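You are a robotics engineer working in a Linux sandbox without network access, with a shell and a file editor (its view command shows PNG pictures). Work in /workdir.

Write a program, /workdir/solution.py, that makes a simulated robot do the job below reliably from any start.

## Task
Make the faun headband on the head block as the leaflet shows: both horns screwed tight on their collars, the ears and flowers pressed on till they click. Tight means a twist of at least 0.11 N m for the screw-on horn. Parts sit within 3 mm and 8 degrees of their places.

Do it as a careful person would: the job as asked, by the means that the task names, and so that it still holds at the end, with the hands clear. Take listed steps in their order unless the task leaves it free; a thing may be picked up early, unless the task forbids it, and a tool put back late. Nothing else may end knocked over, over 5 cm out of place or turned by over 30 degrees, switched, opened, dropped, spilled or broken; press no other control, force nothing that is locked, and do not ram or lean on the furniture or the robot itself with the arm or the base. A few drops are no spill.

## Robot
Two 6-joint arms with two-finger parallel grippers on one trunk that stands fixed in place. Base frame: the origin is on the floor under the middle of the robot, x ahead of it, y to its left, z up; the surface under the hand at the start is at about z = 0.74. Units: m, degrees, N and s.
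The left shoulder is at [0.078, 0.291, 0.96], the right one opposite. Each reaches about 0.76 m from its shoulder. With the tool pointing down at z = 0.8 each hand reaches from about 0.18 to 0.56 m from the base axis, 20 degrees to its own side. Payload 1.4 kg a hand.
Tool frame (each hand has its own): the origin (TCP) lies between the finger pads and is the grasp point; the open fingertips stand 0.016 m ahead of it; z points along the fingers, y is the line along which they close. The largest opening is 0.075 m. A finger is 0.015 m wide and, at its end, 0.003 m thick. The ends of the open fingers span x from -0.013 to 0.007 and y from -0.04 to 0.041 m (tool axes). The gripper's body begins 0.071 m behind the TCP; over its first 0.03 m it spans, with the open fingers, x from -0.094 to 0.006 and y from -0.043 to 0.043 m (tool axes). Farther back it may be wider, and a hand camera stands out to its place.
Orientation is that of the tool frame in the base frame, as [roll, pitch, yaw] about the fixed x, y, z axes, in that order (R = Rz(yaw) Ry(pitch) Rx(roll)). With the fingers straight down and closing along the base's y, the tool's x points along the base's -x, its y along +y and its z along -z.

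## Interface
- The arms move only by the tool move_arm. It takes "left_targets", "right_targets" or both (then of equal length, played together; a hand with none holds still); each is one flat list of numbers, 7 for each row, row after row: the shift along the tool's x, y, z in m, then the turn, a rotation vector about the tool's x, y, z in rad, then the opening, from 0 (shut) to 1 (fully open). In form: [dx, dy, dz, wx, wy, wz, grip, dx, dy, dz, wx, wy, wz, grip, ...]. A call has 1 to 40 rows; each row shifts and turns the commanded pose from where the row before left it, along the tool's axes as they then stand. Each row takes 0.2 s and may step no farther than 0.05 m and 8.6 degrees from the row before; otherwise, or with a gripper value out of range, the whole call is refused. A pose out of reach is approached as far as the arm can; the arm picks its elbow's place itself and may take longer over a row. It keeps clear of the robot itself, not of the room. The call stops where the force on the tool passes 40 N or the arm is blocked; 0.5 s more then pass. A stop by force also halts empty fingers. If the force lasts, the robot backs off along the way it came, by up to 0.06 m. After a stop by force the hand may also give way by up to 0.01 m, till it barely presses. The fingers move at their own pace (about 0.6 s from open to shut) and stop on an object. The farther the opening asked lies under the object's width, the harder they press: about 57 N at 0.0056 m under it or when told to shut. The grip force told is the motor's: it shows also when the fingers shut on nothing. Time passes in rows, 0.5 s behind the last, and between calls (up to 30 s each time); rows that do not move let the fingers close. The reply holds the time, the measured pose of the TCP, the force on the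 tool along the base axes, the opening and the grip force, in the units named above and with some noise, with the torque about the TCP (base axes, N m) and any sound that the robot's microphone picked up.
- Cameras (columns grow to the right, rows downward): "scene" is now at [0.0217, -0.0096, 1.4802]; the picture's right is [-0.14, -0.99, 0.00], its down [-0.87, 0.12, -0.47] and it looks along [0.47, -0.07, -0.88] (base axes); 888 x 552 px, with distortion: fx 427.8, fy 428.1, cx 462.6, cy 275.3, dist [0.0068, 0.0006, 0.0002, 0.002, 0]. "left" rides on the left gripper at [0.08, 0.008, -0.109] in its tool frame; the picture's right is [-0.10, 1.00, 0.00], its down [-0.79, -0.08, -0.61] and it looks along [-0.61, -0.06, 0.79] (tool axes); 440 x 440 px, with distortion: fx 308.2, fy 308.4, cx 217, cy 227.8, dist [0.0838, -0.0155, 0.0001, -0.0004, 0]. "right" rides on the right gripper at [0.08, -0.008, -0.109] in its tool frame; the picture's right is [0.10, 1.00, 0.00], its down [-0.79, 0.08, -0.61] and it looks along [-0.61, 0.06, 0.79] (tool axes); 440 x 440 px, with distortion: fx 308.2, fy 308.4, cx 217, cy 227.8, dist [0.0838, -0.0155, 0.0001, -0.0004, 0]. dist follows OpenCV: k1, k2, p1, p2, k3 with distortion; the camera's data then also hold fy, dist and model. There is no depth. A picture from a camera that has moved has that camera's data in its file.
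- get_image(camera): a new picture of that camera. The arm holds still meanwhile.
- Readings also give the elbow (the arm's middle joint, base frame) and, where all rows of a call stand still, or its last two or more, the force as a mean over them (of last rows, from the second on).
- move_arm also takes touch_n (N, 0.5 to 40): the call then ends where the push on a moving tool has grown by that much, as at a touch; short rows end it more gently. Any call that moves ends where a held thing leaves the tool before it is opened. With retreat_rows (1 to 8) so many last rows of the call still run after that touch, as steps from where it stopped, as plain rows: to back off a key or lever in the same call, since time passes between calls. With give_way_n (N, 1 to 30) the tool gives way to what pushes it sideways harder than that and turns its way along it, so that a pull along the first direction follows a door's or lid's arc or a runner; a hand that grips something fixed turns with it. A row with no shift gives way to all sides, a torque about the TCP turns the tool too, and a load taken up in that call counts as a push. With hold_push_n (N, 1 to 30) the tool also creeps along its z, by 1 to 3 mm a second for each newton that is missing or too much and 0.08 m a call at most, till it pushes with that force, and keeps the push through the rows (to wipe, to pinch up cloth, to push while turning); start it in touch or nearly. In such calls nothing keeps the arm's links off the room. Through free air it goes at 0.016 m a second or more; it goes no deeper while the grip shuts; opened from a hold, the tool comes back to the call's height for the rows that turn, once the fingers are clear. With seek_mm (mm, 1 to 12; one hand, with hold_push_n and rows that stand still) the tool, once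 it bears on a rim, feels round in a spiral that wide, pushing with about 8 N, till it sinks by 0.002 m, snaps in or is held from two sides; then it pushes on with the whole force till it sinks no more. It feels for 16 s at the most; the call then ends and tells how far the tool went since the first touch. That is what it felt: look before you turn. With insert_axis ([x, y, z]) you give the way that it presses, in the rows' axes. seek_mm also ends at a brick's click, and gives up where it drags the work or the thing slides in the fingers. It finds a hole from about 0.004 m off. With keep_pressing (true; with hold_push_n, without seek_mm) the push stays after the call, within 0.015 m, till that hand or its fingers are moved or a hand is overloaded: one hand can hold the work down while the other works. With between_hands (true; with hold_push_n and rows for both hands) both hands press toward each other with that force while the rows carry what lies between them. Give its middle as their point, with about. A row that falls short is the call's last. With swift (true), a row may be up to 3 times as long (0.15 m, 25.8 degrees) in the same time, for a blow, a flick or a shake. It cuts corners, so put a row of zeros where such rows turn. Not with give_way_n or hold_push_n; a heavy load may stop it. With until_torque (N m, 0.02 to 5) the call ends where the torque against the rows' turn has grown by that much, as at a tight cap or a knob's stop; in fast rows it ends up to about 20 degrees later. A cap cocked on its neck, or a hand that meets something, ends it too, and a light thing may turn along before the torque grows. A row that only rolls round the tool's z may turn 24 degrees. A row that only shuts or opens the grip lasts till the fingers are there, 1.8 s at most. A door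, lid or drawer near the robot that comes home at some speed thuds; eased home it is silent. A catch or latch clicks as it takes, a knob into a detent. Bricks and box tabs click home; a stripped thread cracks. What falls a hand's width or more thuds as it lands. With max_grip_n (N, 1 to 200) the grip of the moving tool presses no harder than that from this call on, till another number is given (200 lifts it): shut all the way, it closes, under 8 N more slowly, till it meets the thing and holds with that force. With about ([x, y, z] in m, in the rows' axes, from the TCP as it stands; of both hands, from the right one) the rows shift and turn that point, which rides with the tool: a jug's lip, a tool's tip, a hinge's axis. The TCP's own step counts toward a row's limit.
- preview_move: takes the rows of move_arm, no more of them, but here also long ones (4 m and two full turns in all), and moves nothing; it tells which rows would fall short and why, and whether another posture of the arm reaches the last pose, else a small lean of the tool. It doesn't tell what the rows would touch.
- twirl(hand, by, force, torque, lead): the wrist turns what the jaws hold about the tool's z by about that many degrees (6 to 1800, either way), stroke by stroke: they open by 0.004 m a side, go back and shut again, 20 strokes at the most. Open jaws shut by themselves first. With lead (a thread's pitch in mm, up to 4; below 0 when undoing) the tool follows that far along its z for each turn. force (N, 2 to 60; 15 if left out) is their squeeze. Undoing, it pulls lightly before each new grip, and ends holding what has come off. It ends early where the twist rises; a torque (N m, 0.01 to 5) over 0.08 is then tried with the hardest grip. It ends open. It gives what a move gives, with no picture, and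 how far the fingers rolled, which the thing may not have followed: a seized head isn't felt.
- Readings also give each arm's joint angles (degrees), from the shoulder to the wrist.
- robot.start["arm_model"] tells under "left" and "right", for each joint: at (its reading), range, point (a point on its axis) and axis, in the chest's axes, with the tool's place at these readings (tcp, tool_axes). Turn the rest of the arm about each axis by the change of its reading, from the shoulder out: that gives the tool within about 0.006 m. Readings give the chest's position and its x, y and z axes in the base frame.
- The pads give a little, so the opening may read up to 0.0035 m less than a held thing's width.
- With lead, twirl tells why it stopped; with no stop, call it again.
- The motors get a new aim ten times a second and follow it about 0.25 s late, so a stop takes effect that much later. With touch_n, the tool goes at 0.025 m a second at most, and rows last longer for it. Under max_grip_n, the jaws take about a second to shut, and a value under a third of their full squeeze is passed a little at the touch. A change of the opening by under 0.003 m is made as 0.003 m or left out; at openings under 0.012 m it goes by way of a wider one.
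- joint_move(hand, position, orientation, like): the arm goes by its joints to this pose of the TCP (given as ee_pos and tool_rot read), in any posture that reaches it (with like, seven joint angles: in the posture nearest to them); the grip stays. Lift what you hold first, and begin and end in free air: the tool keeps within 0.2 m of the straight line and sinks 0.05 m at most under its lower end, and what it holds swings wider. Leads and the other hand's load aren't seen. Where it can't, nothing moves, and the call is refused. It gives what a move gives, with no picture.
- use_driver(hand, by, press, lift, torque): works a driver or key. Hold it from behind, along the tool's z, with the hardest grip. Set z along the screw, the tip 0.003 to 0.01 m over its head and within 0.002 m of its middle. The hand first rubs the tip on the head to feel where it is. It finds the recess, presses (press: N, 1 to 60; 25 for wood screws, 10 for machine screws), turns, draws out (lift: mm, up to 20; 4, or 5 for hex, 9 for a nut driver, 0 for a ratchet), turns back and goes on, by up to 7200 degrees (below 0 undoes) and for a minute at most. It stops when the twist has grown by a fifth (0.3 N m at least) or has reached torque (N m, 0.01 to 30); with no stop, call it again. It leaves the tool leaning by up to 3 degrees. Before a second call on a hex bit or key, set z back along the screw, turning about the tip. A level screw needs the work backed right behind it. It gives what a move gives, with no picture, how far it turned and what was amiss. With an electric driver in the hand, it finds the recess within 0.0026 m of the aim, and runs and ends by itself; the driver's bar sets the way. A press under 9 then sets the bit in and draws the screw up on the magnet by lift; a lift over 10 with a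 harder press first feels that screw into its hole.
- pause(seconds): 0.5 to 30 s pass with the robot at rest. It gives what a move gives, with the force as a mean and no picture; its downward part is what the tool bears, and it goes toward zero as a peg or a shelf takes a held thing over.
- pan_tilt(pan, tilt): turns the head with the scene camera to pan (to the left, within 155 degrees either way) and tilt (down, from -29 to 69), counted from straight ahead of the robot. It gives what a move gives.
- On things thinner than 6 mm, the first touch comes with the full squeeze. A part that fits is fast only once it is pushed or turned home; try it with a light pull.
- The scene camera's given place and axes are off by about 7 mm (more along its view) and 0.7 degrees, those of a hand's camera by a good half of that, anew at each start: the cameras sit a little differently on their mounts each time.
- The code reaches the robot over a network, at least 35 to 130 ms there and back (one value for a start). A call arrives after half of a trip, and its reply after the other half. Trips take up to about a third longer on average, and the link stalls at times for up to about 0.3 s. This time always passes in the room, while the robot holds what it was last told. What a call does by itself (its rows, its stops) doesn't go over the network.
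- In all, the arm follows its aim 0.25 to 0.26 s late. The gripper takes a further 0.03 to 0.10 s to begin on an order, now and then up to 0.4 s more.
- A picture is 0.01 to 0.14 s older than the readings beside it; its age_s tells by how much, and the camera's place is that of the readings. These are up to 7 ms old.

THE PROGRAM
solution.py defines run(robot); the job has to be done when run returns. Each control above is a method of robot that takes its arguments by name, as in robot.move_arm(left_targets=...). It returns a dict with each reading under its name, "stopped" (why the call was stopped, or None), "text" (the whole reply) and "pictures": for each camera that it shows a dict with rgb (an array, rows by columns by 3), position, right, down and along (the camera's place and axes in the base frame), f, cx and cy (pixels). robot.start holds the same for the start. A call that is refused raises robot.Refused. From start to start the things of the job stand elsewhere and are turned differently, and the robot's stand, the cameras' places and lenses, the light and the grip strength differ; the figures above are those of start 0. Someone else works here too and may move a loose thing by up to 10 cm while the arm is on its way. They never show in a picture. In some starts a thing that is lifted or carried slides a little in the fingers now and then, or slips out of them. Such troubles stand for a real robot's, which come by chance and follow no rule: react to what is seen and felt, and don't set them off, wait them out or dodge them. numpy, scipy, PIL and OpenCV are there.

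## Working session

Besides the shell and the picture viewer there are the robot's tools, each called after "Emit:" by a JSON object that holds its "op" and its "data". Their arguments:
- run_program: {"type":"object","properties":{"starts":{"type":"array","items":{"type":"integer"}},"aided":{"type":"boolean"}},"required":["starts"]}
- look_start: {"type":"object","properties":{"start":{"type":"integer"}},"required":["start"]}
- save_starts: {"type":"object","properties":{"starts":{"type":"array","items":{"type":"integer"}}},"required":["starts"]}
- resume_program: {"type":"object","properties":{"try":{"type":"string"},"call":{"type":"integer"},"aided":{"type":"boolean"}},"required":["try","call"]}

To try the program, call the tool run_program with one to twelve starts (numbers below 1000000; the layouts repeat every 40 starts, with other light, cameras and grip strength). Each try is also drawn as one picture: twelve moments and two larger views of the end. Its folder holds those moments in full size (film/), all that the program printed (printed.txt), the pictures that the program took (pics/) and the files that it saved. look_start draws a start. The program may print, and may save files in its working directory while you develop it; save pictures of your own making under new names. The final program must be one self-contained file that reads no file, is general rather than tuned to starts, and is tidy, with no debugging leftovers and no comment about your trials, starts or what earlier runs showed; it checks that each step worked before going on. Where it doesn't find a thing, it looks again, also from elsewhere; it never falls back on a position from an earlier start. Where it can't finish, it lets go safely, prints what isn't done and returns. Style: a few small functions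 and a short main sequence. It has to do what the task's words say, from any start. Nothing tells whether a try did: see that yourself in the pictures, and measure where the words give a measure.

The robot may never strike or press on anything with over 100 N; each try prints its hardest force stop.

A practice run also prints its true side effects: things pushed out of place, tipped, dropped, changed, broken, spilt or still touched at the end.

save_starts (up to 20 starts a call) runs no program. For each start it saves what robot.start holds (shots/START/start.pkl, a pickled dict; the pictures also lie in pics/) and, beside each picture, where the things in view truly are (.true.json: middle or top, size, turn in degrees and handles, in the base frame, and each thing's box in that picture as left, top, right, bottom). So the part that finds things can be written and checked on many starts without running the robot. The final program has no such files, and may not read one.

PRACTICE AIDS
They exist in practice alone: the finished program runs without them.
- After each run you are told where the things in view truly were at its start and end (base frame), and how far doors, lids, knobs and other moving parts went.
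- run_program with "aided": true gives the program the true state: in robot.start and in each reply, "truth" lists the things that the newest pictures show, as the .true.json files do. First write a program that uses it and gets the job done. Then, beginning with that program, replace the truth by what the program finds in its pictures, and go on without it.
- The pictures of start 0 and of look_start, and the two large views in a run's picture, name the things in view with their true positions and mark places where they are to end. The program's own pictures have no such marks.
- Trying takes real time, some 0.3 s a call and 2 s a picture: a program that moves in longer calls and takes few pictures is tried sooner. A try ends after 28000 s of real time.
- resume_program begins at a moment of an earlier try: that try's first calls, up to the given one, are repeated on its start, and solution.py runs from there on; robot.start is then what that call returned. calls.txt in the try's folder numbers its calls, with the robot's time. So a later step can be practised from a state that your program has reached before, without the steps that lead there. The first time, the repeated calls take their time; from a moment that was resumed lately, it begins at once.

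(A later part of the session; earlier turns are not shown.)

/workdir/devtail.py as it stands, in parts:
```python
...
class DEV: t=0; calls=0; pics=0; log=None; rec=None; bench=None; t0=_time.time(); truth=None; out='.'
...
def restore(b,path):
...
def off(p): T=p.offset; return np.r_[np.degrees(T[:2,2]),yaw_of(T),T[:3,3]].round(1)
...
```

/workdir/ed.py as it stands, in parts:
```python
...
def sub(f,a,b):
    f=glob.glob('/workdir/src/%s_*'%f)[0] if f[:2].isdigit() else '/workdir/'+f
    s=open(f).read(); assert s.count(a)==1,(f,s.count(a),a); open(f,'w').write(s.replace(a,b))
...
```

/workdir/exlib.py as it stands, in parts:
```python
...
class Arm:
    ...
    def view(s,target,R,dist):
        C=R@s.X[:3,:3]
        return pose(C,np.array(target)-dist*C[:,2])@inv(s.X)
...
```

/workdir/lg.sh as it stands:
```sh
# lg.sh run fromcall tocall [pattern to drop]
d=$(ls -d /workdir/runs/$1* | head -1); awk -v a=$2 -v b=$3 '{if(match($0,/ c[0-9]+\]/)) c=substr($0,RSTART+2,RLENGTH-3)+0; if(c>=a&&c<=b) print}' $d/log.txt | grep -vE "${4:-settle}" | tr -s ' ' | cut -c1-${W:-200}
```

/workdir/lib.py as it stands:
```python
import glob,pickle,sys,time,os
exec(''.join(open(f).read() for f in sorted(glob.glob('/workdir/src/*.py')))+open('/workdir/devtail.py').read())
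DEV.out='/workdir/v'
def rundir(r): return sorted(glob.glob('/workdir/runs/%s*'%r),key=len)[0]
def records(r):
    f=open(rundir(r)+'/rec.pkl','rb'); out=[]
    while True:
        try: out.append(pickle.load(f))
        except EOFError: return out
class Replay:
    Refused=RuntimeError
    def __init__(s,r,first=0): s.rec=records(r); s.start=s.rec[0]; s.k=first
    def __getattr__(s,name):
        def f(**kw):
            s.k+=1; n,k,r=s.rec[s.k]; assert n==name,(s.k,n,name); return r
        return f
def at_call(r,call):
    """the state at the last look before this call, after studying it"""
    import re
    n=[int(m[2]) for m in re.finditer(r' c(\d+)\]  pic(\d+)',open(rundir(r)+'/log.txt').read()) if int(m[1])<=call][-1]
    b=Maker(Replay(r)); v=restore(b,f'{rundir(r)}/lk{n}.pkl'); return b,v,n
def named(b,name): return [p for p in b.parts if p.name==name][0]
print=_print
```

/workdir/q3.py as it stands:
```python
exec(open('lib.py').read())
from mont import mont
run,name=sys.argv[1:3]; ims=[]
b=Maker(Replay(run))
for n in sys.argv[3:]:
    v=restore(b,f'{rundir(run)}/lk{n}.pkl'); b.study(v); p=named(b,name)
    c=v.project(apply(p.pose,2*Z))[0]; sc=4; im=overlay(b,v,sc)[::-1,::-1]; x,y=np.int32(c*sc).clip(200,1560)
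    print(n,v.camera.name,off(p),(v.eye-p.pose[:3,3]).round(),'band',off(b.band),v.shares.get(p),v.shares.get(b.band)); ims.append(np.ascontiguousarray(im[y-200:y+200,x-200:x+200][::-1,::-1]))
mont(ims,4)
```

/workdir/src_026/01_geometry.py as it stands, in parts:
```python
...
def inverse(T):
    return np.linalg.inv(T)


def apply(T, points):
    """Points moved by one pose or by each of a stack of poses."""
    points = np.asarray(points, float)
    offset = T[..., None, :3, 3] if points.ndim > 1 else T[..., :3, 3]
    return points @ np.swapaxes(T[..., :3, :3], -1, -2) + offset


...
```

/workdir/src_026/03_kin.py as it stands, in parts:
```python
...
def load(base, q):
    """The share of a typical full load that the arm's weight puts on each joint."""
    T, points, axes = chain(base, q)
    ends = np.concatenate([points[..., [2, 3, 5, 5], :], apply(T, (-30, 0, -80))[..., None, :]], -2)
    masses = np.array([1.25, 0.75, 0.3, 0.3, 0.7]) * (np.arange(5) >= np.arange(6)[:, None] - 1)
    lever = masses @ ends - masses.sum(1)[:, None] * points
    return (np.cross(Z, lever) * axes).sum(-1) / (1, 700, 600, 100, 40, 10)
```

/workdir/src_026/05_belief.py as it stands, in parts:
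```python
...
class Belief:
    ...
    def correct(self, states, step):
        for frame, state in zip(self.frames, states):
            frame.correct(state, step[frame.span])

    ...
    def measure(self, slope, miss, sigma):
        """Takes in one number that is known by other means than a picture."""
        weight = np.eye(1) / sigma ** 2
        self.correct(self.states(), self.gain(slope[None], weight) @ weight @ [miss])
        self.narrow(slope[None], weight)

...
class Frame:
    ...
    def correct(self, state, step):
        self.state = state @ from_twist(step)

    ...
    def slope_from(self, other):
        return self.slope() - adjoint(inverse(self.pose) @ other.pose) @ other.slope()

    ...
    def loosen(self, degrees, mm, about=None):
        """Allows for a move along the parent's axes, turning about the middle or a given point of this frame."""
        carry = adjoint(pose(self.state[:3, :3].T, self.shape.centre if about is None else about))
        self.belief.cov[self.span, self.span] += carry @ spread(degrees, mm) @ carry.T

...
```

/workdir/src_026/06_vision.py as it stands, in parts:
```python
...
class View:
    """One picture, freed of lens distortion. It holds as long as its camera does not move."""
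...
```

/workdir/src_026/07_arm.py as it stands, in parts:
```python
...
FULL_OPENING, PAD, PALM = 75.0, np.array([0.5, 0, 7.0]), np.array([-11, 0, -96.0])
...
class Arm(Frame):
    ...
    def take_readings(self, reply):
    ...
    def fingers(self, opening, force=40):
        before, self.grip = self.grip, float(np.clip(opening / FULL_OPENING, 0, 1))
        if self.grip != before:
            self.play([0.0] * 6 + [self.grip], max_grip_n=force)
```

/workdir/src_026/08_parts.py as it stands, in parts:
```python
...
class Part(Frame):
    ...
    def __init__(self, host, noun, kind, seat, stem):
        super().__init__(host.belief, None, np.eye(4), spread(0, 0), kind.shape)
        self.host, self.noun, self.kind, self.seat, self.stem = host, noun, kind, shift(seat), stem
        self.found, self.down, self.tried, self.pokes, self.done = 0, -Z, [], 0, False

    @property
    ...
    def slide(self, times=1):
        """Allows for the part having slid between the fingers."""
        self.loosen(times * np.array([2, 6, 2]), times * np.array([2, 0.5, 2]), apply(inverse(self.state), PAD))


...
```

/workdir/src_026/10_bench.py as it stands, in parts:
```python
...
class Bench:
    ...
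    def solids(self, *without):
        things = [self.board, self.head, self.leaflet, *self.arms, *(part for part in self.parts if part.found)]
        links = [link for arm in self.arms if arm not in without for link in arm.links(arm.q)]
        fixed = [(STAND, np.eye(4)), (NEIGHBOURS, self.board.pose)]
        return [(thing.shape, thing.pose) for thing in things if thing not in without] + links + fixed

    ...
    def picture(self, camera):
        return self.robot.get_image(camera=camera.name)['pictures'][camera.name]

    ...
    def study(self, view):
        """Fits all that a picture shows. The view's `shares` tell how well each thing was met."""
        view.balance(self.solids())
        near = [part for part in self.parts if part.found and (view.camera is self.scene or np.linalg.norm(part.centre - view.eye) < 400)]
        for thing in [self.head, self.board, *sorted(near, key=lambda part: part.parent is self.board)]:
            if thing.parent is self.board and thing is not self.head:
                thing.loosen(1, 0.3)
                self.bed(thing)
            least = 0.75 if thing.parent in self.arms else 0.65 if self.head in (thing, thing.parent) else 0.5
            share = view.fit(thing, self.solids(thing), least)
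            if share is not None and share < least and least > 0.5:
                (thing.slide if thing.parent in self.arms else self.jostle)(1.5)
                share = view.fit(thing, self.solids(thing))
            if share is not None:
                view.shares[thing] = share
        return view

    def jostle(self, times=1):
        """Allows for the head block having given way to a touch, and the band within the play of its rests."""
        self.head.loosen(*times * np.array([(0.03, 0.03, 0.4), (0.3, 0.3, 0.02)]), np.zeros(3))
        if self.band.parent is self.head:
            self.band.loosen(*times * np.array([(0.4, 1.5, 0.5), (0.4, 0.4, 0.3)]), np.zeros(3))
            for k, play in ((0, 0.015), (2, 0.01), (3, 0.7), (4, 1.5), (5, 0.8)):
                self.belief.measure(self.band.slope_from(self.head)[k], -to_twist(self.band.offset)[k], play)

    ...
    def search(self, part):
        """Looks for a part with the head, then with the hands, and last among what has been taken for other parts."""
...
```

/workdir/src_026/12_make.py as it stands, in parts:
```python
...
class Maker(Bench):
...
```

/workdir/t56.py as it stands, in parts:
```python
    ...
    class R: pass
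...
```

```bash
cd /workdir && grep -E "head \[" runs/026_start11/log.txt | sed -E 's/^\[[ 0-9.]* c([0-9]+)\] ([A-Z_]+ [a-z ]+).*head/\1 \2/' | tr -s ' ' | awk '{s=$0; gsub(/.*\[ ?/,"",s); split(s,a," "); if((a[1]-p)^2>0.8){print; p=a[1]}}';echo; grep -E "head \[" runs/026_start17/log.txt | sed -E 's/^\[[ 0-9.]* c([0-9]+)\] ([A-Z_]+ [a-z ]+).*head/\1 \2/' | tr -s ' ' | awk '{s=$0; gsub(/.*\[ ?/,"",s); split(s,a," "); if((a[1]-p)^2>0.8){print; p=a[1]}}'; W=130 sh lg.sh 026_start11 1020 1520 "settle| pic| force \[|fingers" | sed 's/^\[[ 0-9.]* c/[/' | awk '/off \[/{if(p){print;p=0} l=$0;next} {if(l&&/pushed/)printf "%s", l; l=""; p=/pushed/; if(p){sub(/pushed \[[^]]*\]/,"");sub(/\] \[[^]]*\] *$/,"]");printf "%s",$0} else print}' | cut -c1-170
```

```text
1301 LOWER right daisy [ 17. 13.2 -14.6]

818 IS_HOME left ear [-1. 0.2 -0.3]
860 IS_HOME left ear [-5.6 1.2 1. ]
[1024] off [-3.1 4.2 42.3 0.7 -0.4 11.4][1033]  [-1.34 0.91 -8.81][1035] off [-2.9 -4.9 46.2 -0.8 6.6 1.2]
[1046] off [-0.6 -0.3 44.2 -1.1 0.5 11.3][1049]  [ 0.15 -0.42 -2.71][1051] off [-1.3 -0.6 43.7 -1.5 -0.1 8.5]
[1063] off [-0.6 0.2 45.1 1.5 0.1 10.6][1066]  [ -4.19 -2.71 -13.77][1068] off [ 3.9 1.3 46.9 4.1 -3. -1.1]
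[1068] off [ 3.9 1.3 46.9 4.1 -3. -1.1][1070]  [-1.16 -0.25 -0.6 ][1072] off [ 4.2 2.3 44. 2.6 -3.1 -1.4]
[1085] off [ 0.7 -0.3 44.3 -0.2 0.9 11. ][1089]  [-0.47 -3.49 -9.01][1091] off [ 0.9 1.1 42.7 -3.8 -3.6 1.6]
[1091] off [ 0.9 1.1 42.7 -3.8 -3.6 1.6][1093]  [6.05 1.32 1.21][1095] off [ 14.5 -2. 41.3 -20.7 0.6 7.9]
[1115] off [ 1. -2. 43. -2. 4.5 9.2][1124]  [-1.93 -2.95 -8.47][1126] off [-16. -2.1 36.9 -15.5 3.4 -15.9]
[1146] off [ 3. -0. 43.8 -3.5 -2.9 6.7][1155]  [-0.21 0.54 -5.54][1157] off [ 0.8 0.4 43.3 -2.4 -2.3 1.1]
[1157] off [ 0.8 0.4 43.3 -2.4 -2.3 1.1][1159]  [ 0.61 0.24 -0.18][1161] off [ 0.2 0.9 42.4 -2.5 -2. 0.7]
[1162] PRINT right daisy: it does not go onto its pin ['carry', 'set_on', 'lower']
[1163] PLAN right daisy right w27 [ 0.57 -0.65 -0.5 ] air | left w13 [-0.43 -0.75 0.5 ] air | right w27 [-0.48 0.13 -0.87]
[1168] PLAN right daisy left w13 [-0.43 -0.75 0.5 ] air | right w27 [-0.48 0.13 -0.87] seat 150
[1184] PLAN right daisy right w27 [ 0.54 -0.49 -0.68] seat 120
[1210] off [ -0.7 5. 120. 1.4 -4. 8.6][1219]  [ 1.25 -3.11 -14.51][1221] off [ 1.3 2. 119.1 1.2 -3.6 -4.7]
[1221] off [ 1.3 2. 119.1 1.2 -3.6 -4.7][1223]  [ 0.07 1.91 -6.65][1225] off [ 2.4 -15.4 123.7 4. 32.1 -8.4]
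[1232] off [ 0.7 0.6 119.9 -0.9 -0.2 9.8][1235]  [ 1.99 -1.28 -14.96][1237] off [ 1.3 1.2 119.8 1.3 -2.3 -5.3]
[1237] off [ 1.3 1.2 119.8 1.3 -2.3 -5.3][1239]  [-1.18 2.34 -4.28][1241] off [ 0.7 -23.2 127.9 3.6 35.2 -5.9]
[1259] off [ 0.3 2. 118.9 2. -1.2 10.3][1268]  [ 1.12 2.41 -11.97][1270] off [ -0.6 10.6 119.3 3.2 -5.3 7.9]
[1287] off [ -4.5 3.7 119.2 -0.2 -6.6 11.7][1295]  [-2.9 0.77 -6.24][1297] off [ -1.9 7.4 122.7 2.1 -1.4 6.3]
[1297] off [ -1.9 7.4 122.7 2.1 -1.4 6.3][1299]  [-1.4 1.01 -4.4 ][1301] off [ -2.6 5.2 124.5 0.3 0.3 2. ]
[1301] LOWER right daisy None [ -2.6 5.2 124.5 0.3 0.3 2. ] band [ 0.1 0.3 -0.5 -0.2 0.3 -0.1] head [ 17. 13.2 -14.6]
[1303]  [-0.18 0.3 -0.06][1304] TEXT move_arm None ['heard: snap']
[1305]  [ 1.48 -0.33 -1.11] [-0.1 -0.6 0.2] heard: snap[1305] PRESS right daisy None [ -3.1 5.1 124.8 1.6 -0.1 0.8] band [ 0.1 0.3 -0.5 -0.2 0.3 -0.1] head [ 17. 13.2 -14
[1309] IS_HOME right daisy True [ -1.6 2. 127.1 -0.3 0.6 1.2] band [ 0.2 0.2 -0.1 -0.1 0.4 -0.1] head [ 17.2 13.2 -14.6]
[1309] CHECKPOINT right daisy cpu 709 min 104
[1314] adopt [('sunflower', 460.0, 279.0, 757.0, 2)] missing [] top 0.63
[1314] PLAN sunflower left w27 [ 0.35 0.61 -0.71] seat -60
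[1326] GRABBED sunflower left [ 1.2 -0.3 -1.5 0.3 -0.3 -0.3]
[1326] PLAN sunflower left w27 [ 0.33 0.61 -0.72] seat -60
[1339] off [ 0.5 -0.6 -60. -0.1 0. 9.3][1342]  [ 1.66 -2.41 -1.47][1344] off [ 3.1 1.1 -59.6 -0.8 -3.4 9.6]
[1355] off [ 0.5 -0.5 -60.1 -1.2 0.6 9.6][1358]  [ 2.01 0.01 -1.79][1360] off [ -0.5 -0.7 -59.9 1.2 1. 7.9]
[1374] off [ -0.5 -0.6 -59.6 1.5 -0.3 10.4][1377]  [ 1.13 0.4 -2.32][1379] off [ -0.5 -0.4 -59.5 2.2 -0.4 8.1]
[1397] off [ -0.4 -0.8 -59.3 0.4 0.7 9.1][1401]  [ 1.73 0.48 -1.79][1403] off [ -3.1 1. -60.3 1. -1.5 7.5]
[1420] off [ -2.6 -0.2 -59.2 -1.1 0.2 9.5][1426]  [ 0.01 0.11 -7.45][1428] off [ 0.6 -0.5 -59.5 -2.8 -0. 2.1]
[1428] off [ 0.6 -0.5 -59.5 -2.8 -0. 2.1][1430]  [ 1.96 0.62 -0.33][1432] off [ 3.1 -1. -59.3 -2.9 0.5 1.7]
[1441] off [ 0.5 -0.4 -59.5 1.8 -0.8 10.4][1444]  [ 0.32 0.18 -2. ][1446] off [-10.6 -0.6 -60.8 4.5 -1. 9.3]
[1447] PRINT sunflower: it does not go onto its pin ['carry', 'set_on', 'lower']
[1448] PLAN sunflower left w27 [ 0.33 0.59 -0.74] seat -60
[1471] off [ 1.7 2.3 -60.7 0.1 -2.1 13.9][1475]  [-0.07 -0.7 -6.45][1477] off [ 6. 0.7 -60.6 -3.2 -0.2 2.2]
[1477] off [ 6. 0.7 -60.6 -3.2 -0.2 2.2][1479]  [ 1.88 0.61 -0.18][1481] off [ 7. -0.2 -59.8 -3.2 -0.1 1.9]
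[1489] off [ 0.4 1. -61.1 -1.6 0. 10.6][1492]  [ 2.14 1.61 -2.55][1494] off [ -5.9 0.6 -60.4 2.1 0.9 7.6]
[1508] off [ 2.1 -0.1 -59.3 0.6 -0.1 10.1][1517]  [ 2.85 -0.51 -2.63][1519] off [ -5.9 0.6 -58.8 6.1 -1.6 9. ]
```

```bash
cd /workdir && export OMP_NUM_THREADS=1; W=175 sh lg.sh 026_start11 1184 1226 "xxx" | sed 's/^\[[ 0-9.]* c/[/; s/board:[0-9.]* //; s/[LR]collar:[0-9.]* //g; s/Lear:[0-9.]* //'; grep -E " pic" runs/026_start11/log.txt | awk '{if(match($0,/ c[0-9]+\]/)) c=substr($0,RSTART+2,RLENGTH-3)+0; if(c>=1020&&c<=1096) printf "%s:%s ", c, $3}'
```

```text
[1184] PLAN right daisy right w27 [ 0.54 -0.49 -0.68] seat 120
[1187] pic341 right fix [ 0. -0. 0. 0. 0. -0.2] head:0.92 headband:0.89 Lhorn:0.92 Rhorn:0.55 Lpink rose:0.73 Rpink rose:0.81 Ldai
[1190] pic342 left fix [-0. 0.1 0.2 0.7 0.3 -0. ] head:0.94 headband:0.84 Lhorn:0.83 Rhorn:0.56 Rear:0.85 Lpink rose:0.82 Rpink rose:
[1193] pic343 left fix [ 0. 0. 0. -0. 0.1 0. ] head:0.97 headband:0.83 Lhorn:0.80 Rhorn:0.59 Rear:0.87 Lpink rose:0.81 Rpink rose:0.9
[1194] pic344 right fix [-0. -0. 0. -0.3 0.2 0.1] head:0.83 headband:0.93 Lhorn:0.78 Rhorn:0.57 Lpink rose:0.82 Rpink rose:0.80 Ld
[1194] off [ -0.1 3.3 118.9 2. -4. 8.5]
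[1200] settle right False 6 [ 0.3 -0.85 -0.08] [1.7 0.4 0.3]
[1201] pic345 left fix [ 0. 0. 0. -0. 0. 0.] head:0.98 headband:0.84 Lhorn:0.85 Rhorn:0.76 Rear:0.87 Lpink rose:0.81 Rpink rose:0.94 
[1202] pic346 right fix [-0.1 -0. -0. -0.3 0.3 0.3] head:0.82 headband:0.87 Lhorn:0.84 Rhorn:0.64 Lpink rose:0.88 Rpink rose:0.78 
[1202] off [ 0.1 1.7 119.7 -0.3 1.4 10.2]
[1208] settle right False 6 [-0.05 -0.77 -1.8 ] [1.9 0.8 0.3]
[1209] pic347 left fix [ 0. 0. 0. -0. 0. 0.] head:1.00 headband:0.84 Lhorn:0.82 Rhorn:0.81 Rear:0.87 Lpink rose:0.84 Rpink rose:0.90 
[1210] pic348 right fix [ 0. 0. 0. 0.3 -0. -0.1] head:0.92 headband:0.88 Lhorn:0.84 Rhorn:0.70 Lpink rose:0.90 Rpink rose:0.64 Lda
[1210] off [ -0.7 5. 120. 1.4 -4. 8.6]
[1216] settle right False 6 [ 0.11 -0.26 0.28] [ 1.4 -0.4 0.9]
[1218] force [3.7, 0.7, 0.2]
[1219] force [2.6, 0.4, 0.8]
[1219] pushed [ 0.74 0.25 -2.9 ] [ 1.25 -3.11 -14.51] [-1. 0.2 0. ] 
[1220] pic349 left fix [-0. -0. 0. -0. 0. 0.] head:1.00 headband:0.85 Lhorn:0.84 Rhorn:0.58 Rear:0.89 Lpink rose:0.82 Rpink rose:0.88
[1221] pic350 right fix [ 0. 0. -0. 0.4 -0.2 -0.2] head:1.00 headband:0.89 Lhorn:0.74 Rhorn:0.70 Lpink rose:0.80 Rpink rose:0.49 L
[1221] off [ 1.3 2. 119.1 1.2 -3.6 -4.7]
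[1222] force [-0.1, -0.3, 0.7]
[1223] force [3.1, -0.1, 0.4]
[1223] pushed [ 0.74 0.26 -2.9 ] [ 0.07 1.91 -6.65] [-0.8 -0.2 0.1] 
[1224] pic351 left fix [ 0. -0. 0. -0. -0. -0.] head:0.99 headband:0.85 Lhorn:0.85 Rhorn:0.54 Rear:0.89 Lpink rose:0.80 Rpink rose:0.
[1225] pic352 right fix [-0. 0. 0. -0. 0.3 0.1] head:1.00 headband:0.82 Lhorn:0.87 Rhorn:0.67 Lpink rose:0.31 Rpink rose:0.58 Ldaisy:0.57 Rda
[1225] off [ 2.4 -15.4 123.7 4. 32.1 -8.4]
1023:pic287 1024:pic288 1034:pic289 1035:pic290 1038:pic291 1039:pic292 1042:pic293 1043:pic294 1045:pic295 1046:pic296 1050:pic297 1051:pic298 1054:pic299 1055:pic300 1057:pic301 1058:pic302 1062:pic303 1063:pic304 1067:pic305 1068:pic306 1071:pic307 1072:pic308 1075:pic309 1076:pic310 1079:pic311 1080:pic312 1084:pic313 1085:pic314 1090:pic315 1091:pic316 1094:pic317 1095:pic318 
```

```bash
cd /workdir && export OMP_NUM_THREADS=1 && python q3.py 026_start11 'right daisy' 287 288 289 290 315 316 347 348 349 350 351 352
```

```text
287 left [-6.8  3.6 42.6  2.5 -0.4 11.4] [-69. 296.  31.] band [ 0.2 -0.2  0.4  0.3  0.3 -0.1] 0.5868697875456722 0.8409731532576242
288 right [-3.2  4.9 42.2  1.  -0.8 11.5] [-136.   33.   16.] band [ 0.2 -0.2  0.4  0.5  0.2 -0.1] 0.5984455778312316 0.7536871399864274
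289 left [-6.5  2.7 42.8  1.   1.6  0.6] [-68. 295.  42.] band [ 0.1 -0.2  0.6  0.2 -0.  -0.2] 0.7249425451881415 0.7942623208085101
290 right [-0.2 -2.6 43.4 -1.9  5.7  0.7] [-134.   24.   25.] band [ 0.1 -0.2  0.6  0.4 -0.1 -0.1] 0.6227609196668786 0.7256271190814069
315 left [-0.   1.2 44.6 -2.6 -3.4  1.6] [-59. 299.  43.] band [-3.  -0.2  0.2  0.5  0.4  0.5] 0.47189170545473497 0.7812577835970616
316 right [ 1.5  1.1 43.4 -4.  -3.6  1.6] [-128.   19.   16.] band [-3.1 -0.1  0.4  0.5  0.7  0.6] 0.6139525330181966 0.727943046737214
347 left [ -0.2   2.  119.6   0.2   0.7  12. ] [-245.    8.   24.] band [ 1.7  0.1 -0.  -0.3 -0.6  0.1] 0.4741604895087269 0.8400084755860563
348 right [ -0.7   5.  120.    1.4  -4.    8.6] [ 42. -99.  62.] band [ 1.7  0.1 -0.  -0.3 -0.6  0.1] 0.3805518638653385 0.8557514501972311
349 left [  1.4   2.  119.    1.   -3.   -4.5] [-246.   11.   40.] band [ 1.6  0.1 -0.1 -0.2 -0.6  0.1] 0.2595152129823369 0.8487163395241678
350 right [  1.3   2.  119.1   1.2  -3.6  -4.7] [  43. -103.   56.] band [ 1.7  0.1 -0.1 -0.3 -0.5  0.1] 0.17668873596601536 0.8907079129159874
351 left [  1.5   2.9 119.    2.2  -1.7 -11.3] [-246.   10.   47.] band [ 1.6  0.1 -0.1 -0.2 -0.5  0.2] 0.4032791718675275 0.8401459795979482
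352 right [  2.4 -15.4 123.7   4.   32.1  -8.4] [  51. -134.   54.] band [ 1.7  0.1 -0.2 -0.3 -0.5  0.2] 0.08619616781690148 0.8398530972196432
```

View /workdir/v/m.png

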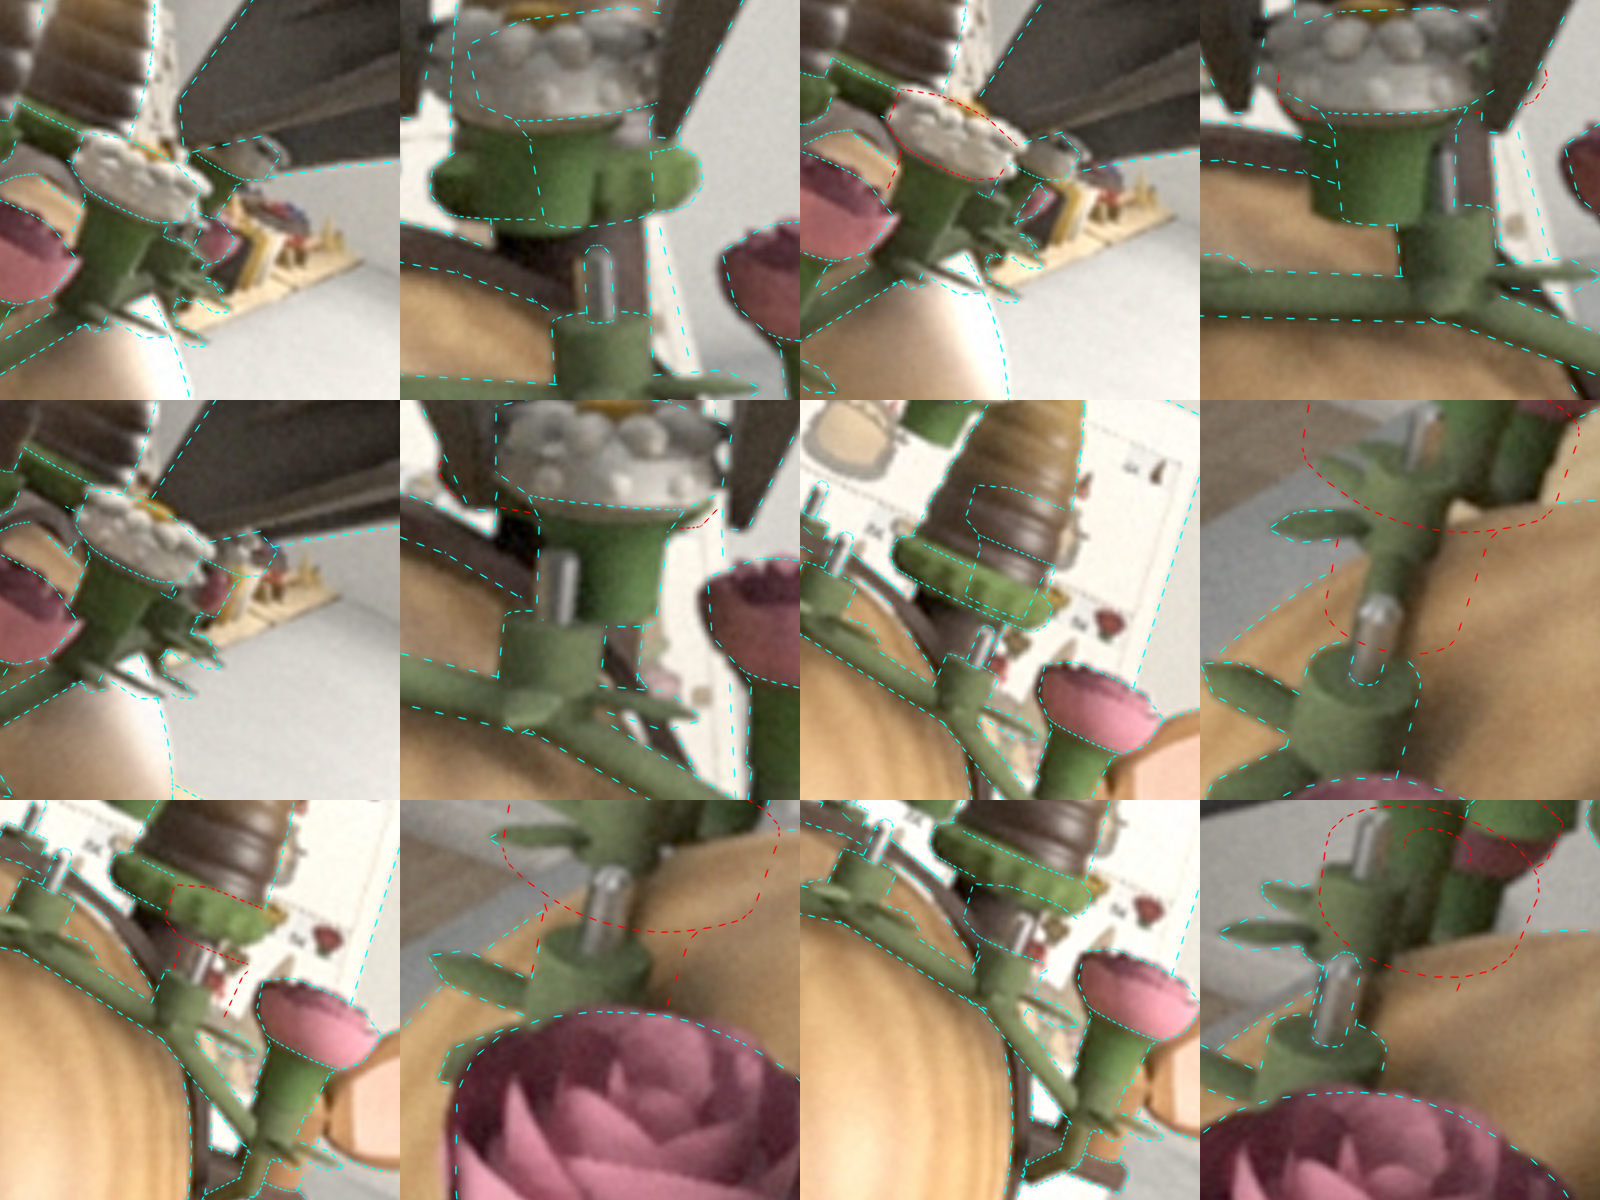

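```bash
cd /workdir && cat src/05_belief.py; awk '/def fit\(/,/def keep/' src/06_vision.py | head -90; grep -n -A8 "def shows\|def denies" src/06_vision.py
```

```text
# ---------------------------------------------------------------- what is known, and how well

class Belief:
    """One covariance over the errors of all frames."""

    def __init__(self):
        self.cov, self.frames = np.zeros((0, 0)), []

    def add(self, frame, doubt):
        self.frames.append(frame)
        self.cov = block_diag(self.cov, doubt)
        return slice(len(self.cov) - len(doubt), len(self.cov))

    def states(self):
        return [frame.state for frame in self.frames]

    def correct(self, states, step):
        for frame, state in zip(self.frames, states):
            frame.correct(state, step[frame.span])

    def gain(self, slope, weight):
        shared = self.cov @ slope.T
        return shared @ np.linalg.inv(np.eye(len(slope)) + weight @ slope @ shared)

    def narrow(self, slope, weight):
        self.cov = self.cov - self.gain(slope, weight) @ weight @ (slope @ self.cov)
        self.cov = (self.cov + self.cov.T) / 2

    def measure(self, slope, miss, sigma):
        """Takes in one number that is known by other means than a picture."""
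        weight = np.eye(1) / sigma ** 2
        self.correct(self.states(), self.gain(slope[None], weight) @ weight @ [miss])
        self.narrow(slope[None], weight)

    def restate(self, span, slope, doubt=0):
        """Replaces some errors by a mix of the present ones, plus new doubt."""
        self.cov[span] = slope @ self.cov
        self.cov[:, span] = self.cov @ slope.T
        self.cov[span, span] += doubt


class Frame:
    """An uncertain pose that rides on a parent frame."""

    def __init__(self, belief, parent, state, doubt, shape=None):
        self.belief, self.parent, self.state, self.shape = belief, parent, state, shape
        self.span = belief.add(self, doubt)

    @property
    def pose(self):
        return self.parent.pose @ self.state if self.parent else self.state

    @property
    def centre(self):
        return apply(self.pose, self.shape.centre)

    def correct(self, state, step):
        self.state = state @ from_twist(step)

    def slope(self):
        """The twist of this frame for each error in the belief."""
        own = np.eye(6, len(self.belief.cov), self.span.start)
        return own + adjoint(inverse(self.state)) @ self.parent.slope() if self.parent else own

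    def slope_from(self, other):
        return self.slope() - adjoint(inverse(self.pose) @ other.pose) @ other.slope()

    def ride_on(self, parent):
        self.belief.restate(self.span, self.slope_from(parent))
        self.parent, self.state = parent, inverse(parent.pose) @ self.pose

    def loosen(self, degrees, mm, about=None):
        """Allows for a move along the parent's axes, turning about the middle or a given point of this frame."""
        carry = adjoint(pose(self.state[:3, :3].T, self.shape.centre if about is None else about))
        self.belief.cov[self.span, self.span] += carry @ spread(degrees, mm) @ carry.T

    def put(self, parent, T, degrees, mm):
        """Forgets what was known of this frame and starts anew from a pose in the base frame."""
        self.parent, self.state = parent, inverse(parent.pose) @ T if parent else T
        self.belief.restate(self.span, np.zeros((6, len(self.belief.cov))))
        self.loosen(degrees, mm)


class Camera(Frame):
    def __init__(self, belief, parent, state, doubt, name):
        super().__init__(belief, parent, state, doubt)
        self.name, self.tint = name, np.zeros(3, np.float32)
    def fit(self, thing, others, least=0.5):
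        """Keeps the best fit if that share of the outline is met. Returns the share, or None if the thing is out of sight."""
        belief, start, best = thing.belief, thing.belief.states(), None
        for sigmas in (3, 7, 1.6):
            result = self.pull(thing, others, start, sigmas)
            belief.correct(start, np.zeros(len(belief.cov)))
            if result and (not best or result[0] > best[0] + 0.04):
                best = result
            if not best or best[0] > 0.75:
                break
        if best and best[0] >= least:
            belief.correct(start, best[1])
            belief.narrow(*best[2:])
        return best and best[0]

    def flaw(self, points, relative):
        """The doubt that stays in any fit, since models and edges are slightly off."""
        middle = points.mean(0)
        ray = apply(relative, middle) @ relative[:3, :3]
        far, size = np.linalg.norm(ray), np.linalg.norm(points.std(0))
        blur = np.hypot(0.12, 0.2 * far / self.f[0])
        doubt = spread(np.degrees(blur / size), blur) + block_diag(np.zeros((3, 3)), np.outer(ray, ray) * (1.5 * blur / size) ** 2)
        return adjoint(shift(middle)) @ doubt @ adjoint(shift(middle)).T

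    def covered(self, solids, at):
        """The pixels taken by solids, as far as they may lie in front of a point."""
        far = np.linalg.norm(at - self.eye)
        return self.paint([(shape, T) for shape, T in solids
                           if shape is not BOARD and np.linalg.norm(apply(T, shape.centre) - self.eye) < far]) > 0

    def keep(self, solids):
51:    def shows(self, thing):
52-        return self.shares.get(thing, 0) >= 0.5
53-
54:    def denies(self, thing):
55-        return self.shares.get(thing, 1) < 0.5
56-
57-    def project(self, points):
58-        """Pixel and depth of points."""
59-        seen = apply(inverse(self.camera.pose), points)
60-        return seen[..., :2] / np.maximum(seen[..., 2:], 1) * self.f + self.c, seen[..., 2]
61-
62-    def rays(self, pixels):
```

```bash
cd /workdir && sed -n '/def outline/,/def fit(/p' src/06_vision.py | head -110; export OMP_NUM_THREADS=1; cat e4.py | head -20
```

```text
    def outline(self, shape, T, others):
        """The bits of edge that should show against another colour."""
        bits = shape.rim(apply(inverse(T), self.eye))
        points = apply(T, shape.middle[bits])
        pixels, depth = self.project(points)
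        keep = (depth > 20) & (sample(self.valid, pixels) > 0.9)
        bits, points, pixels, depth = bits[keep], points[keep], pixels[keep], depth[keep]
        run = self.project(points + shape.run[bits] @ T[:3, :3].T)[0] - pixels
        inward = self.project(points + unit(apply(T, shape.centres[shape.piece[bits]]) - points))[0] - pixels
        normals = unit(run)[:, ::-1] * (1, -1)
        normals *= -np.sign((normals * inward).sum(1, keepdims=True))
        eye, rays = self.eye, self.rays(np.vstack([pixels - 1.2 * normals, pixels + 0.8 * normals, pixels + 2.5 * normals]))
        nearest, met = np.full(len(rays), np.inf), np.full(len(rays), '', 'U8')
        mine = np.zeros(len(rays), bool)
        for solid, place in [(shape, T), *others]:
            far, piece = solid.hit(apply(inverse(place), eye), rays @ place[:3, :3])
            closer = far < nearest
            nearest[closer], met[closer], mine[closer] = far[closer], solid.colours[piece[closer]], place is T
        own, met = shape.colours[shape.piece[bits]], met.reshape(3, -1)
        alike = (met == own) | (mine.reshape(3, -1) & shape.blends)
        keep = (own != 'none') & alike[0] & ~alike[1:].any(0) & (nearest.reshape(3, -1)[2] > depth - 5)
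        points, normals, relative = shape.middle[bits[keep]], normals[keep], inverse(self.camera.pose) @ T
        seen, across = apply(relative, points), normals * self.f
        slopes = np.c_[across, -(across * seen[:, :2]).sum(1) / seen[:, 2]] / seen[:, 2:] @ relative[:3, :3]
        return Outline(points, pixels[keep], normals, np.linalg.norm(run[keep], axis=1).clip(0, 6), own[keep],
                       np.c_[np.cross(points, slopes), slopes])

    def edges(self, outline, reach):
        """The offset of the likeliest edge along each normal, the trust in it, and the share of the outline that is met."""
        steps = np.arange(-int(2 * reach) - 6, int(2 * reach) + 7) / 2
        at = outline.pixels[:, None] + steps[:, None] * outline.normals[:, None]
        rgb = sample(self.rgb, at)
        change = 300 * np.linalg.norm(gaussian_filter1d(rgb, 1.4, axis=1, order=1), axis=2) / (rgb.mean(2).clip(0, 110) + 30)
        tones, like = sample(self.tones, at) - self.camera.tint, np.zeros(change.shape)
        for colour in set(outline.colours):
            like[outline.colours == colour] = likeness(tones[outline.colours == colour], colour)
        here, before, after, steps = change[:, 6:-6], change[:, 5:-7], change[:, 7:-5], steps[6:-6]
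        good = ((here >= before) & (here > after) & (here > 3)) * here / (here + 10) * sample(self.valid, at[:, 6:-6])
        good = good * (0.05 + like[:, 2:-10]) * (1.2 - like[:, 11:-1]) * np.exp(-0.85 * (steps / reach) ** 2)
        best = np.arange(len(good)), good.argmax(1)
        fine = (before - after)[best] / np.minimum((before + after - 2 * here)[best], -1e-6) / 4
        offsets, good = np.where(good[best] > 0, steps[best[1]] + fine, 0), good[best]
        share = np.average((good > 0.1) & (abs(offsets) < 1.2), weights=outline.lengths)
        return offsets, good * outline.lengths / (1 + (4 * offsets / reach) ** 2) / reach, share

    def pull(self, thing, others, start, sigmas):
        """Pulls a thing's outline onto the picture, looking for it within so many standard deviations."""
        belief, reach = thing.belief, None
        step = np.zeros(len(belief.cov))
        while reach is None or reach > 1.5:
            outline, slope = self.outline(thing.shape, thing.pose, others), thing.slope_from(self.camera)
            rows, doubt = outline.rows, slope @ belief.cov @ slope.T
            if outline.lengths.sum() < 25:
                return None
            if reach is None:
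                reach = min(sigmas * (1 + np.sqrt(((rows @ doubt) * rows).sum(1).mean())), 16 if sigmas < 4 else 90)
            if reach > 16:
                slides = lattice((reach, reach), 2)
                shifts = slides / self.f * self.project(thing.centre)[1] @ self.camera.pose[:3, :2].T
                offsets = outline.normals @ slides[self.match(thing.shape, [thing.pose], shifts, self.covered(others, thing.centre)).argmax()]
                trust, reach = outline.lengths / outline.lengths.sum(), 12
            else:
                offsets, trust, share = self.edges(outline, max(reach, 2.5))
                reach *= 0.75
            weight, drive = rows.T @ (rows * trust[:, None]), rows.T @ (trust * offsets)
            flaw = self.flaw(outline.points, inverse(self.camera.pose) @ thing.pose)
            damping = np.linalg.inv(np.eye(6) + weight @ flaw)
            weight = damping @ weight
            step = belief.gain(slope, weight) @ (damping @ drive + weight @ slope @ step)
            belief.correct(start, step)
        surprise = (slope @ step) @ np.linalg.solve(doubt + flaw, slope @ step)
        return share - 0.04 * max(np.sqrt(surprise) - 3, 0), step, slope, weight

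    def fit(self, thing, others, least=0.5):
from lib import *
import re
for d in sorted(glob.glob('runs/0[12]*')):
    if not os.path.exists(d+'/log.txt'): continue
    L=open(d+'/log.txt').read().splitlines()
    for i,l in enumerate(L):
        if 'TEXT' in l and 'held thing left' in l:
            c=int(re.search(r' c(\d+)\]',l)[1]); pr=next((x for x in L[i:i+8] if 'PRINT' in x),'PRINT ?: [')
            name=pr.split('PRINT ')[1].split(':')[0]
            try:
                R=records(os.path.basename(d)); k=[k for k,x in enumerate(R[1:],1) if not isinstance(x[2],str) and x[2].get('stopped') and 'held thing' in x[2]['stopped'] and abs(x[2]['t']-float(l[1:7]))<.2][0]
                r=R[k][2]; s='left' if 'left hand' in l else 'right'; info=(r[s+'_ee_pos'],r[s+'_width'],R[k+1][2].get(s+'_width'))
            except Exception as e: info=repr(e)[:30]
            ad=[re.search(r"\('%s', (.*?)\)"%name,x) for x in L[i:i+60] if 'adopt' in x] if name!='?' else []; ad=[a[1] for a in ad if a]
            print(d[5:],c,name,pr[pr.rindex('['):][:30],info,'thud'*any('thud' in x for x in L[i:i+3]),ad[1:2])
```

```bash
cd /workdir && cat ed.py | head -20; python - <<'E'
from ed import *
sub('08','''        """Allows for the part having slid between the fingers."""
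        self.loosen(times * np.array([2, 6, 2]), times * np.array([2, 0.5, 2]), apply(inverse(self.state), PAD))
''','''        """Allows for the part having slid in the fingers. The pinched point stays midway between them, and near the pads."""
        self.loosen(times * np.array([2, 6, 2]), times * np.array([2, 0.5, 2]), self.pinched)
        for k, play in enumerate((7, 0, 7)):
            along, miss = self.state[k, :3], (PAD - apply(self.state, self.pinched))[k]
            if abs(miss) >= play:
                slope = np.r_[np.cross(self.pinched, along), along] @ self.slope_from(self.parent)
                self.belief.measure(slope, miss, 1 + play / 2)
''')
sub('08','''        self.found, self.down, self.tried, self.pokes, self.done = 0, -Z, [], 0, False
''','''        self.found, self.down, self.pinched, self.tried, self.pokes, self.done = 0, -Z, np.zeros(3), [], 0, False
''')
sub('10','''            least = 0.75 if thing.parent in self.arms else 0.65 if self.head in (thing, thing.parent) else 0.5
            share = view.fit(thing, self.solids(thing), least)
            if share is not None and share < least and least > 0.5:
                (thing.slide if thing.parent in self.arms else self.jostle)(1.5)
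                share = view.fit(thing, self.solids(thing))
            if share is not None:
                view.shares[thing] = share
        return view
''','''            if (share := self.fit(view, thing)) is not None:
                view.shares[thing] = share
        return view

    def fit(self, view, thing):
        """Fits one thing. The head block, the band and a held part count as moved only if that fits clearly better."""
        held, others = thing.parent in self.arms, self.solids(thing)
        if held or self.head in (thing, thing.parent):
            least = 0.75 if held else 0.65
            share = view.fit(thing, others, least)
            if share is None or share >= least:
                return share
            states, cov, least = self.belief.states(), self.belief.cov.copy(), max(share + 0.08 * held, 0.5)
            (thing.slide if held else self.jostle)(1.5)
            if (moved := view.fit(thing, others, least) or 0) >= least or share < 0.5:
                return moved
            self.belief.cov = cov
            self.belief.correct(states, np.zeros(len(cov)))
        return view.fit(thing, others)
''')
E
cat > e13.py <<'E'
import sys,os
src=sys.argv[1]
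exec(open('lib.py').read().replace('/workdir/src/','/workdir/%s/'%src))
import re
DEV.out='/tmp'; snap=lambda *a:None
res=[]
for d in sorted(glob.glob('runs/'+sys.argv[2])):
    run=d[5:]; L=open(d+'/log.txt').read().splitlines(); R=records(run); b=Maker(Replay(run))
    C=[int(m[1]) if (m:=re.search(r' c(\d+)\]',l)) else 0 for l in L]; pic={c:int(m[1]) for c,l in zip(C,L) if (m:=re.search(r'\]  pic(\d+)',l))}
    for i,l in enumerate(L):
        m=re.search(r'GRABBED (%s) '%sys.argv[3],l)
        if not m or '|' in L[i+1] or 'PLAN' not in L[i+1]: continue
        j=next(k for k in range(i+2,len(L)) if 'pushed' in L[k] or 'PRINT' in L[k])
        if 'PRINT' in L[j]: continue
        ok=any('LOWER' in x for x in L[j:j+5])
        v=restore(b,f'{d}/lk{pic[C[i]]}.pkl'); p=named(b,m[1]); p.pinched=apply(inverse(p.state),PAD); b.study(v); first=True; sh=[]
        for c in range(C[i]+1,C[j]+3):
            n,kw,r=R[c]
            if n=='get_image':
                if c==C[j]+1: blind=off(p); b.jostle(); (p.slide(0.5) if 'def fit(self, view' in open(src+'/10_bench.py').read() else p.loosen(2,1))
                if first: p.slide(); first=False
                *_,cam,P,_t=pickle.load(open(f'{d}/lk{pic[c]}.pkl','rb')); cam=[x for x in (b.scene,*[a.camera for a in b.arms]) if x.name==cam][0]
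                v=b.study(View({**P,'rgb':cv2.imdecode(P['rgb'],1)},cam)); sh.append(round(v.shares.get(p,0)*100))
            elif not isinstance(r,str):
                for a in b.arms: a.take_readings(r)
        print(run,m[1],ok,blind[[0,1,3,4,5]],off(p)[[0,1,3,4,5]],(apply(p.state,p.pinched)-PAD).round(1),*sh,flush=True)
        if ok: res.append(np.r_[blind[[0,1,3,4]],off(p)[[0,1,3,4]]])
print('rms',np.sqrt((np.array(res)**2).mean(0)),len(res))
E
export OMP_NUM_THREADS=1; (timeout 570 python e13.py src_026 '026*' '\w+ daisy|sunflower' > v/a.txt 2>&1 &  timeout 570 python e13.py src '026*' '\w+ daisy|sunflower' > v/b.txt 2>&1; wait); tail -1 v/a.txt; tr -s ' ' < v/b.txt | sed 's/026_start//'
```

```text
import glob
def sub(f,a,b):
    f=glob.glob('/workdir/src/%s_*'%f)[0] if f[:2].isdigit() else '/workdir/'+f
    s=open(f).read(); assert s.count(a)==1,(f,s.count(a),a); open(f,'w').write(s.replace(a,b))
def between(f,a,b,new):
    f=glob.glob('/workdir/src/%s_*'%f)[0] if f[:2].isdigit() else '/workdir/'+f
    s=open(f).read(); assert s.count(a)==1,(f,s.count(a),a); i=s.index(a); j=s.index(b,i+1) if b else len(s); open(f,'w').write(s[:i]+new+s[j:])
rms [1.98 0.87 0.93 0.55 2.62 1.51 1.05 0.43] 33
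11 left daisy True [ 2.9 -4. -0.9 1. 2.1] [ 2.1 -4.6 0.2 1.9 2.2] [-0.5 0.1 -0.5] 75 69 61 82 67 82 66 86 59 81
11 right daisy False [-1.5 -9.4 -1. 9. 1.4] [-1.5 -9. -0.6 9.4 1. ] [ 0.3 -0.7 -0.4] 68 77 65 53 52 60 78 64 72 64
11 sunflower False [ 1.3 1. 0.7 -2.9 8. ] [ 3.2 1.2 -0.7 -3.3 9.6] [-0.6 -0.3 -1.7] 84 93 86 96 78 88 73 97
14 left daisy True [-0.7 -4.6 -2.4 -1.5 1.8] [-9.1 -8.2 0.1 -0.3 4.7] [-2. 0.2 -0.9] 73 71 77 68 70 65 69 72 74 74
14 right daisy True [-0.1 0. -0. -1. 2.4] [-0.6 -0.4 0.1 -0.4 2.5] [-0. -0.2 -0.1] 82 75 86 87 70 80
14 sunflower True [ 4.5 -2.6 -1.7 1.6 0.9] [ 5.4 -2.7 -0.5 1.8 1.1] [-0.6 0.1 1.3] 76 60 71 0 70 46 74 0 80 0
15 left daisy True [-3.4 0. 0.5 -0.1 2.2] [-5.4 -0.1 1.2 0.1 2.9] [ 0.3 0. -1.7] 80 75 82 61 79 79 82 62 76 66
15 right daisy True [10.3 -9.3 -4.2 4.2 1.7] [ 5.3 -8.3 0.2 1. 2.1] [-1.9 -0. 0.6] 77 77 75 79 72 79 54 53 70 74
15 sunflower True [ 0.2 0.8 1.6 -0.1 6.6] [-0.2 0.8 1.4 -0.2 6.2] [ 0. -0.3 1.5] 69 91 65 0 60 0
16 left daisy False [ 1.6 -2.8 -0.4 0.5 7.1] [ 0.7 -3.7 0.3 -0. 7.2] [-0.6 0.4 0.7] 69 66 75 66 64 62 78 62 68 62
16 left daisy True [ 2.1 -1.7 -1. 0.4 2.8] [ 2.4 -1.4 0.2 0.1 2.9] [-1.1 0.1 -0.1] 58 69 83 51 69 55 80 51 67 50
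16 right daisy True [ 0. 0.3 -1. -0.9 1.8] [ 2.1 0.6 0.5 -0.4 2.8] [-1.2 -0. 1.1] 53 76 78 48 74 54 70 51 79 47
16 sunflower True [ 0.2 -0.3 -1.3 0.2 2.3] [ 0.7 -0.3 -1. 0. 2.3] [ 0.7 0. -0.8] 91 79 88 77 87 75 83 78
17 left daisy True [ 0.1 -1.6 -0.4 0.1 3. ] [ 0.2 -1.3 -0. 0.3 2.8] [ 0.8 -0.3 -0.5] 68 87 62 81 62 80
17 right daisy True [ 0.4 0.3 0.4 -0. 1.9] [-0.4 -0.1 0.8 -0. 2.2] [ 0.2 -0.1 -1.1] 67 86 84 66 80 67 82 66 62 68
17 sunflower True [ 4.1 0.4 -0.8 -0.3 2.2] [ 5.9 0.4 -2.4 0.1 2.4] [ 0. -0. -0.3] 86 78 84 78 81 73 69 76 90 76
19 left daisy True [-0.1 -0.3 1.1 0.9 2.1] [ 1.3 0. -0. -0.2 1.6] [0.1 0.1 1. ] 89 90 81 93 72 87
19 right daisy True [-1.3 0.1 0.7 -0.7 1.9] [-1.5 0.4 0.6 0.4 2.4] [-1.2 -0.2 0.2] 66 76 86 69 72 71 81 76 81 69
19 sunflower True [ 0.7 -0.6 0.3 0.5 2.2] [ 3.5 0.1 -1.6 -0.4 3. ] [ 0.4 0.1 -1.9] 86 74 87 87 84 76 83 79 82 83
20 left daisy True [ 2.2 -0.3 -1.4 0.6 2. ] [ 1.7 -2.4 0. 0.7 2.3] [-0.5 -0.3 0.8] 53 82 63 81 49 89 71 90 64 0
20 right daisy False [-2.4 -0.2 2.4 -1.9 9.2] [-2. -0.1 1.2 -1.2 9.1] [ 0.8 -0.6 -2.1] 61 75 68 59 63 63 0 81 0 70
20 sunflower True [ 0.4 0.1 -1.4 -0.2 2.4] [ 1.3 0.3 -0.7 -0.2 2.5] [ 1.6 -0.2 -2.5] 84 98 86 88 84 84 80 85
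21 left daisy True [-0.9 -0.1 -0.2 0.1 2.5] [-2.4 0. 0.3 0. 3.2] [-0.3 0.1 -1.3] 80 78 77 75 88 75 86 72 80 95
21 right daisy True [-1.7 1.7 0.4 0.2 2.4] [ 3. -1.3 0.2 0.1 2.9] [-1.4 0.2 1.1] 64 73 60 67 61 68 52 76
21 sunflower True [ 0.4 -1.4 0.3 -0.2 3.1] [ 1.4 -1.4 -0.7 0.1 3.2] [ 0.9 0.2 -1.2] 85 76 84 87 77 87 83 85
22 left daisy True [ 1. -2.8 1.2 -0.6 2.8] [ 0.2 -5. -0.1 0. 3.2] [-1.5 0.3 1.3] 62 61 77 57 83 60 74 63 68 60
22 right daisy True [-2.3 -0. 1. 0.6 2.7] [-3.3 0. 0.4 0.1 2.4] [ 1.4 0.2 -2. ] 71 74 72 69 66 66 74 77 77 68
22 sunflower True [1. 0.6 0.4 0.5 2.3] [ 1.7 1.1 -1.3 -0.3 3.1] [ 0.6 0.1 -2.7] 87 79 84 88 85 82 87 84 81 97
23 left daisy True [-3.4 0. -0.2 0.4 2.1] [-2.9 0.4 0.4 0.2 2.1] [ 0.2 0.2 -0.1] 72 73 71 81 76 71 75 73 73 66
23 right daisy True [4. 0.8 0.7 1.4 2.1] [2.7 0.5 0.3 0.1 0.9] [-0.2 -0.1 0.5] 50 79 56 79 59 79 56 75 60 68
23 sunflower True [ 2.3 1.2 -0.1 0.4 1.3] [ 2.4 1. -0.5 0.1 1.3] [-0.1 -0.1 -0.3] 74 80 69 80 63 82 68 84 71 63
5 left daisy True [-1.7 1.2 -0.5 -0.5 3.7] [-1.5 1. 0.4 0.2 3.5] [-1.1 0. -0.6] 70 89 72 76 78 79 75 78 82 81
5 right daisy True [ 0.9 2. 0.1 -0.2 2.2] [-0.5 2.1 1.1 -0.3 1. ] [ 1.2 -0.2 -0.9] 58 77 66 65 68 71 72 67 69 78
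5 sunflower True [-2.7 1.2 -1.6 0.3 1.8] [-1.9 1.2 0.9 -0. 1.8] [-0.9 -0.1 0.8] 73 77 82 73 82 68 81 77 83 63
7 left daisy True [-2.7 -0.3 0.9 0.5 1.5] [-3. 0. 0.8 0. 2. ] [-0.1 0.1 0.1] 72 89 83 83 74 89 75 92 74 92
7 right daisy True [-3.2 2.8 0.5 -0.3 2.1] [-3.6 3.5 0.8 -0. 2.3] [ 0.1 0. -0.2] 84 70 84 71 78 71 84 66
7 sunflower True [-0.3 -0.6 -0. -0.7 2.1] [ 0.1 -0.5 -0.5 -0.3 2.1] [ 1.2 0.1 -1.6] 77 84 81 79 81 80 79 76 81 77
rms [2.74 2.25 1.2 0.99 3.12 2.62 0.81 0.54] 33
```

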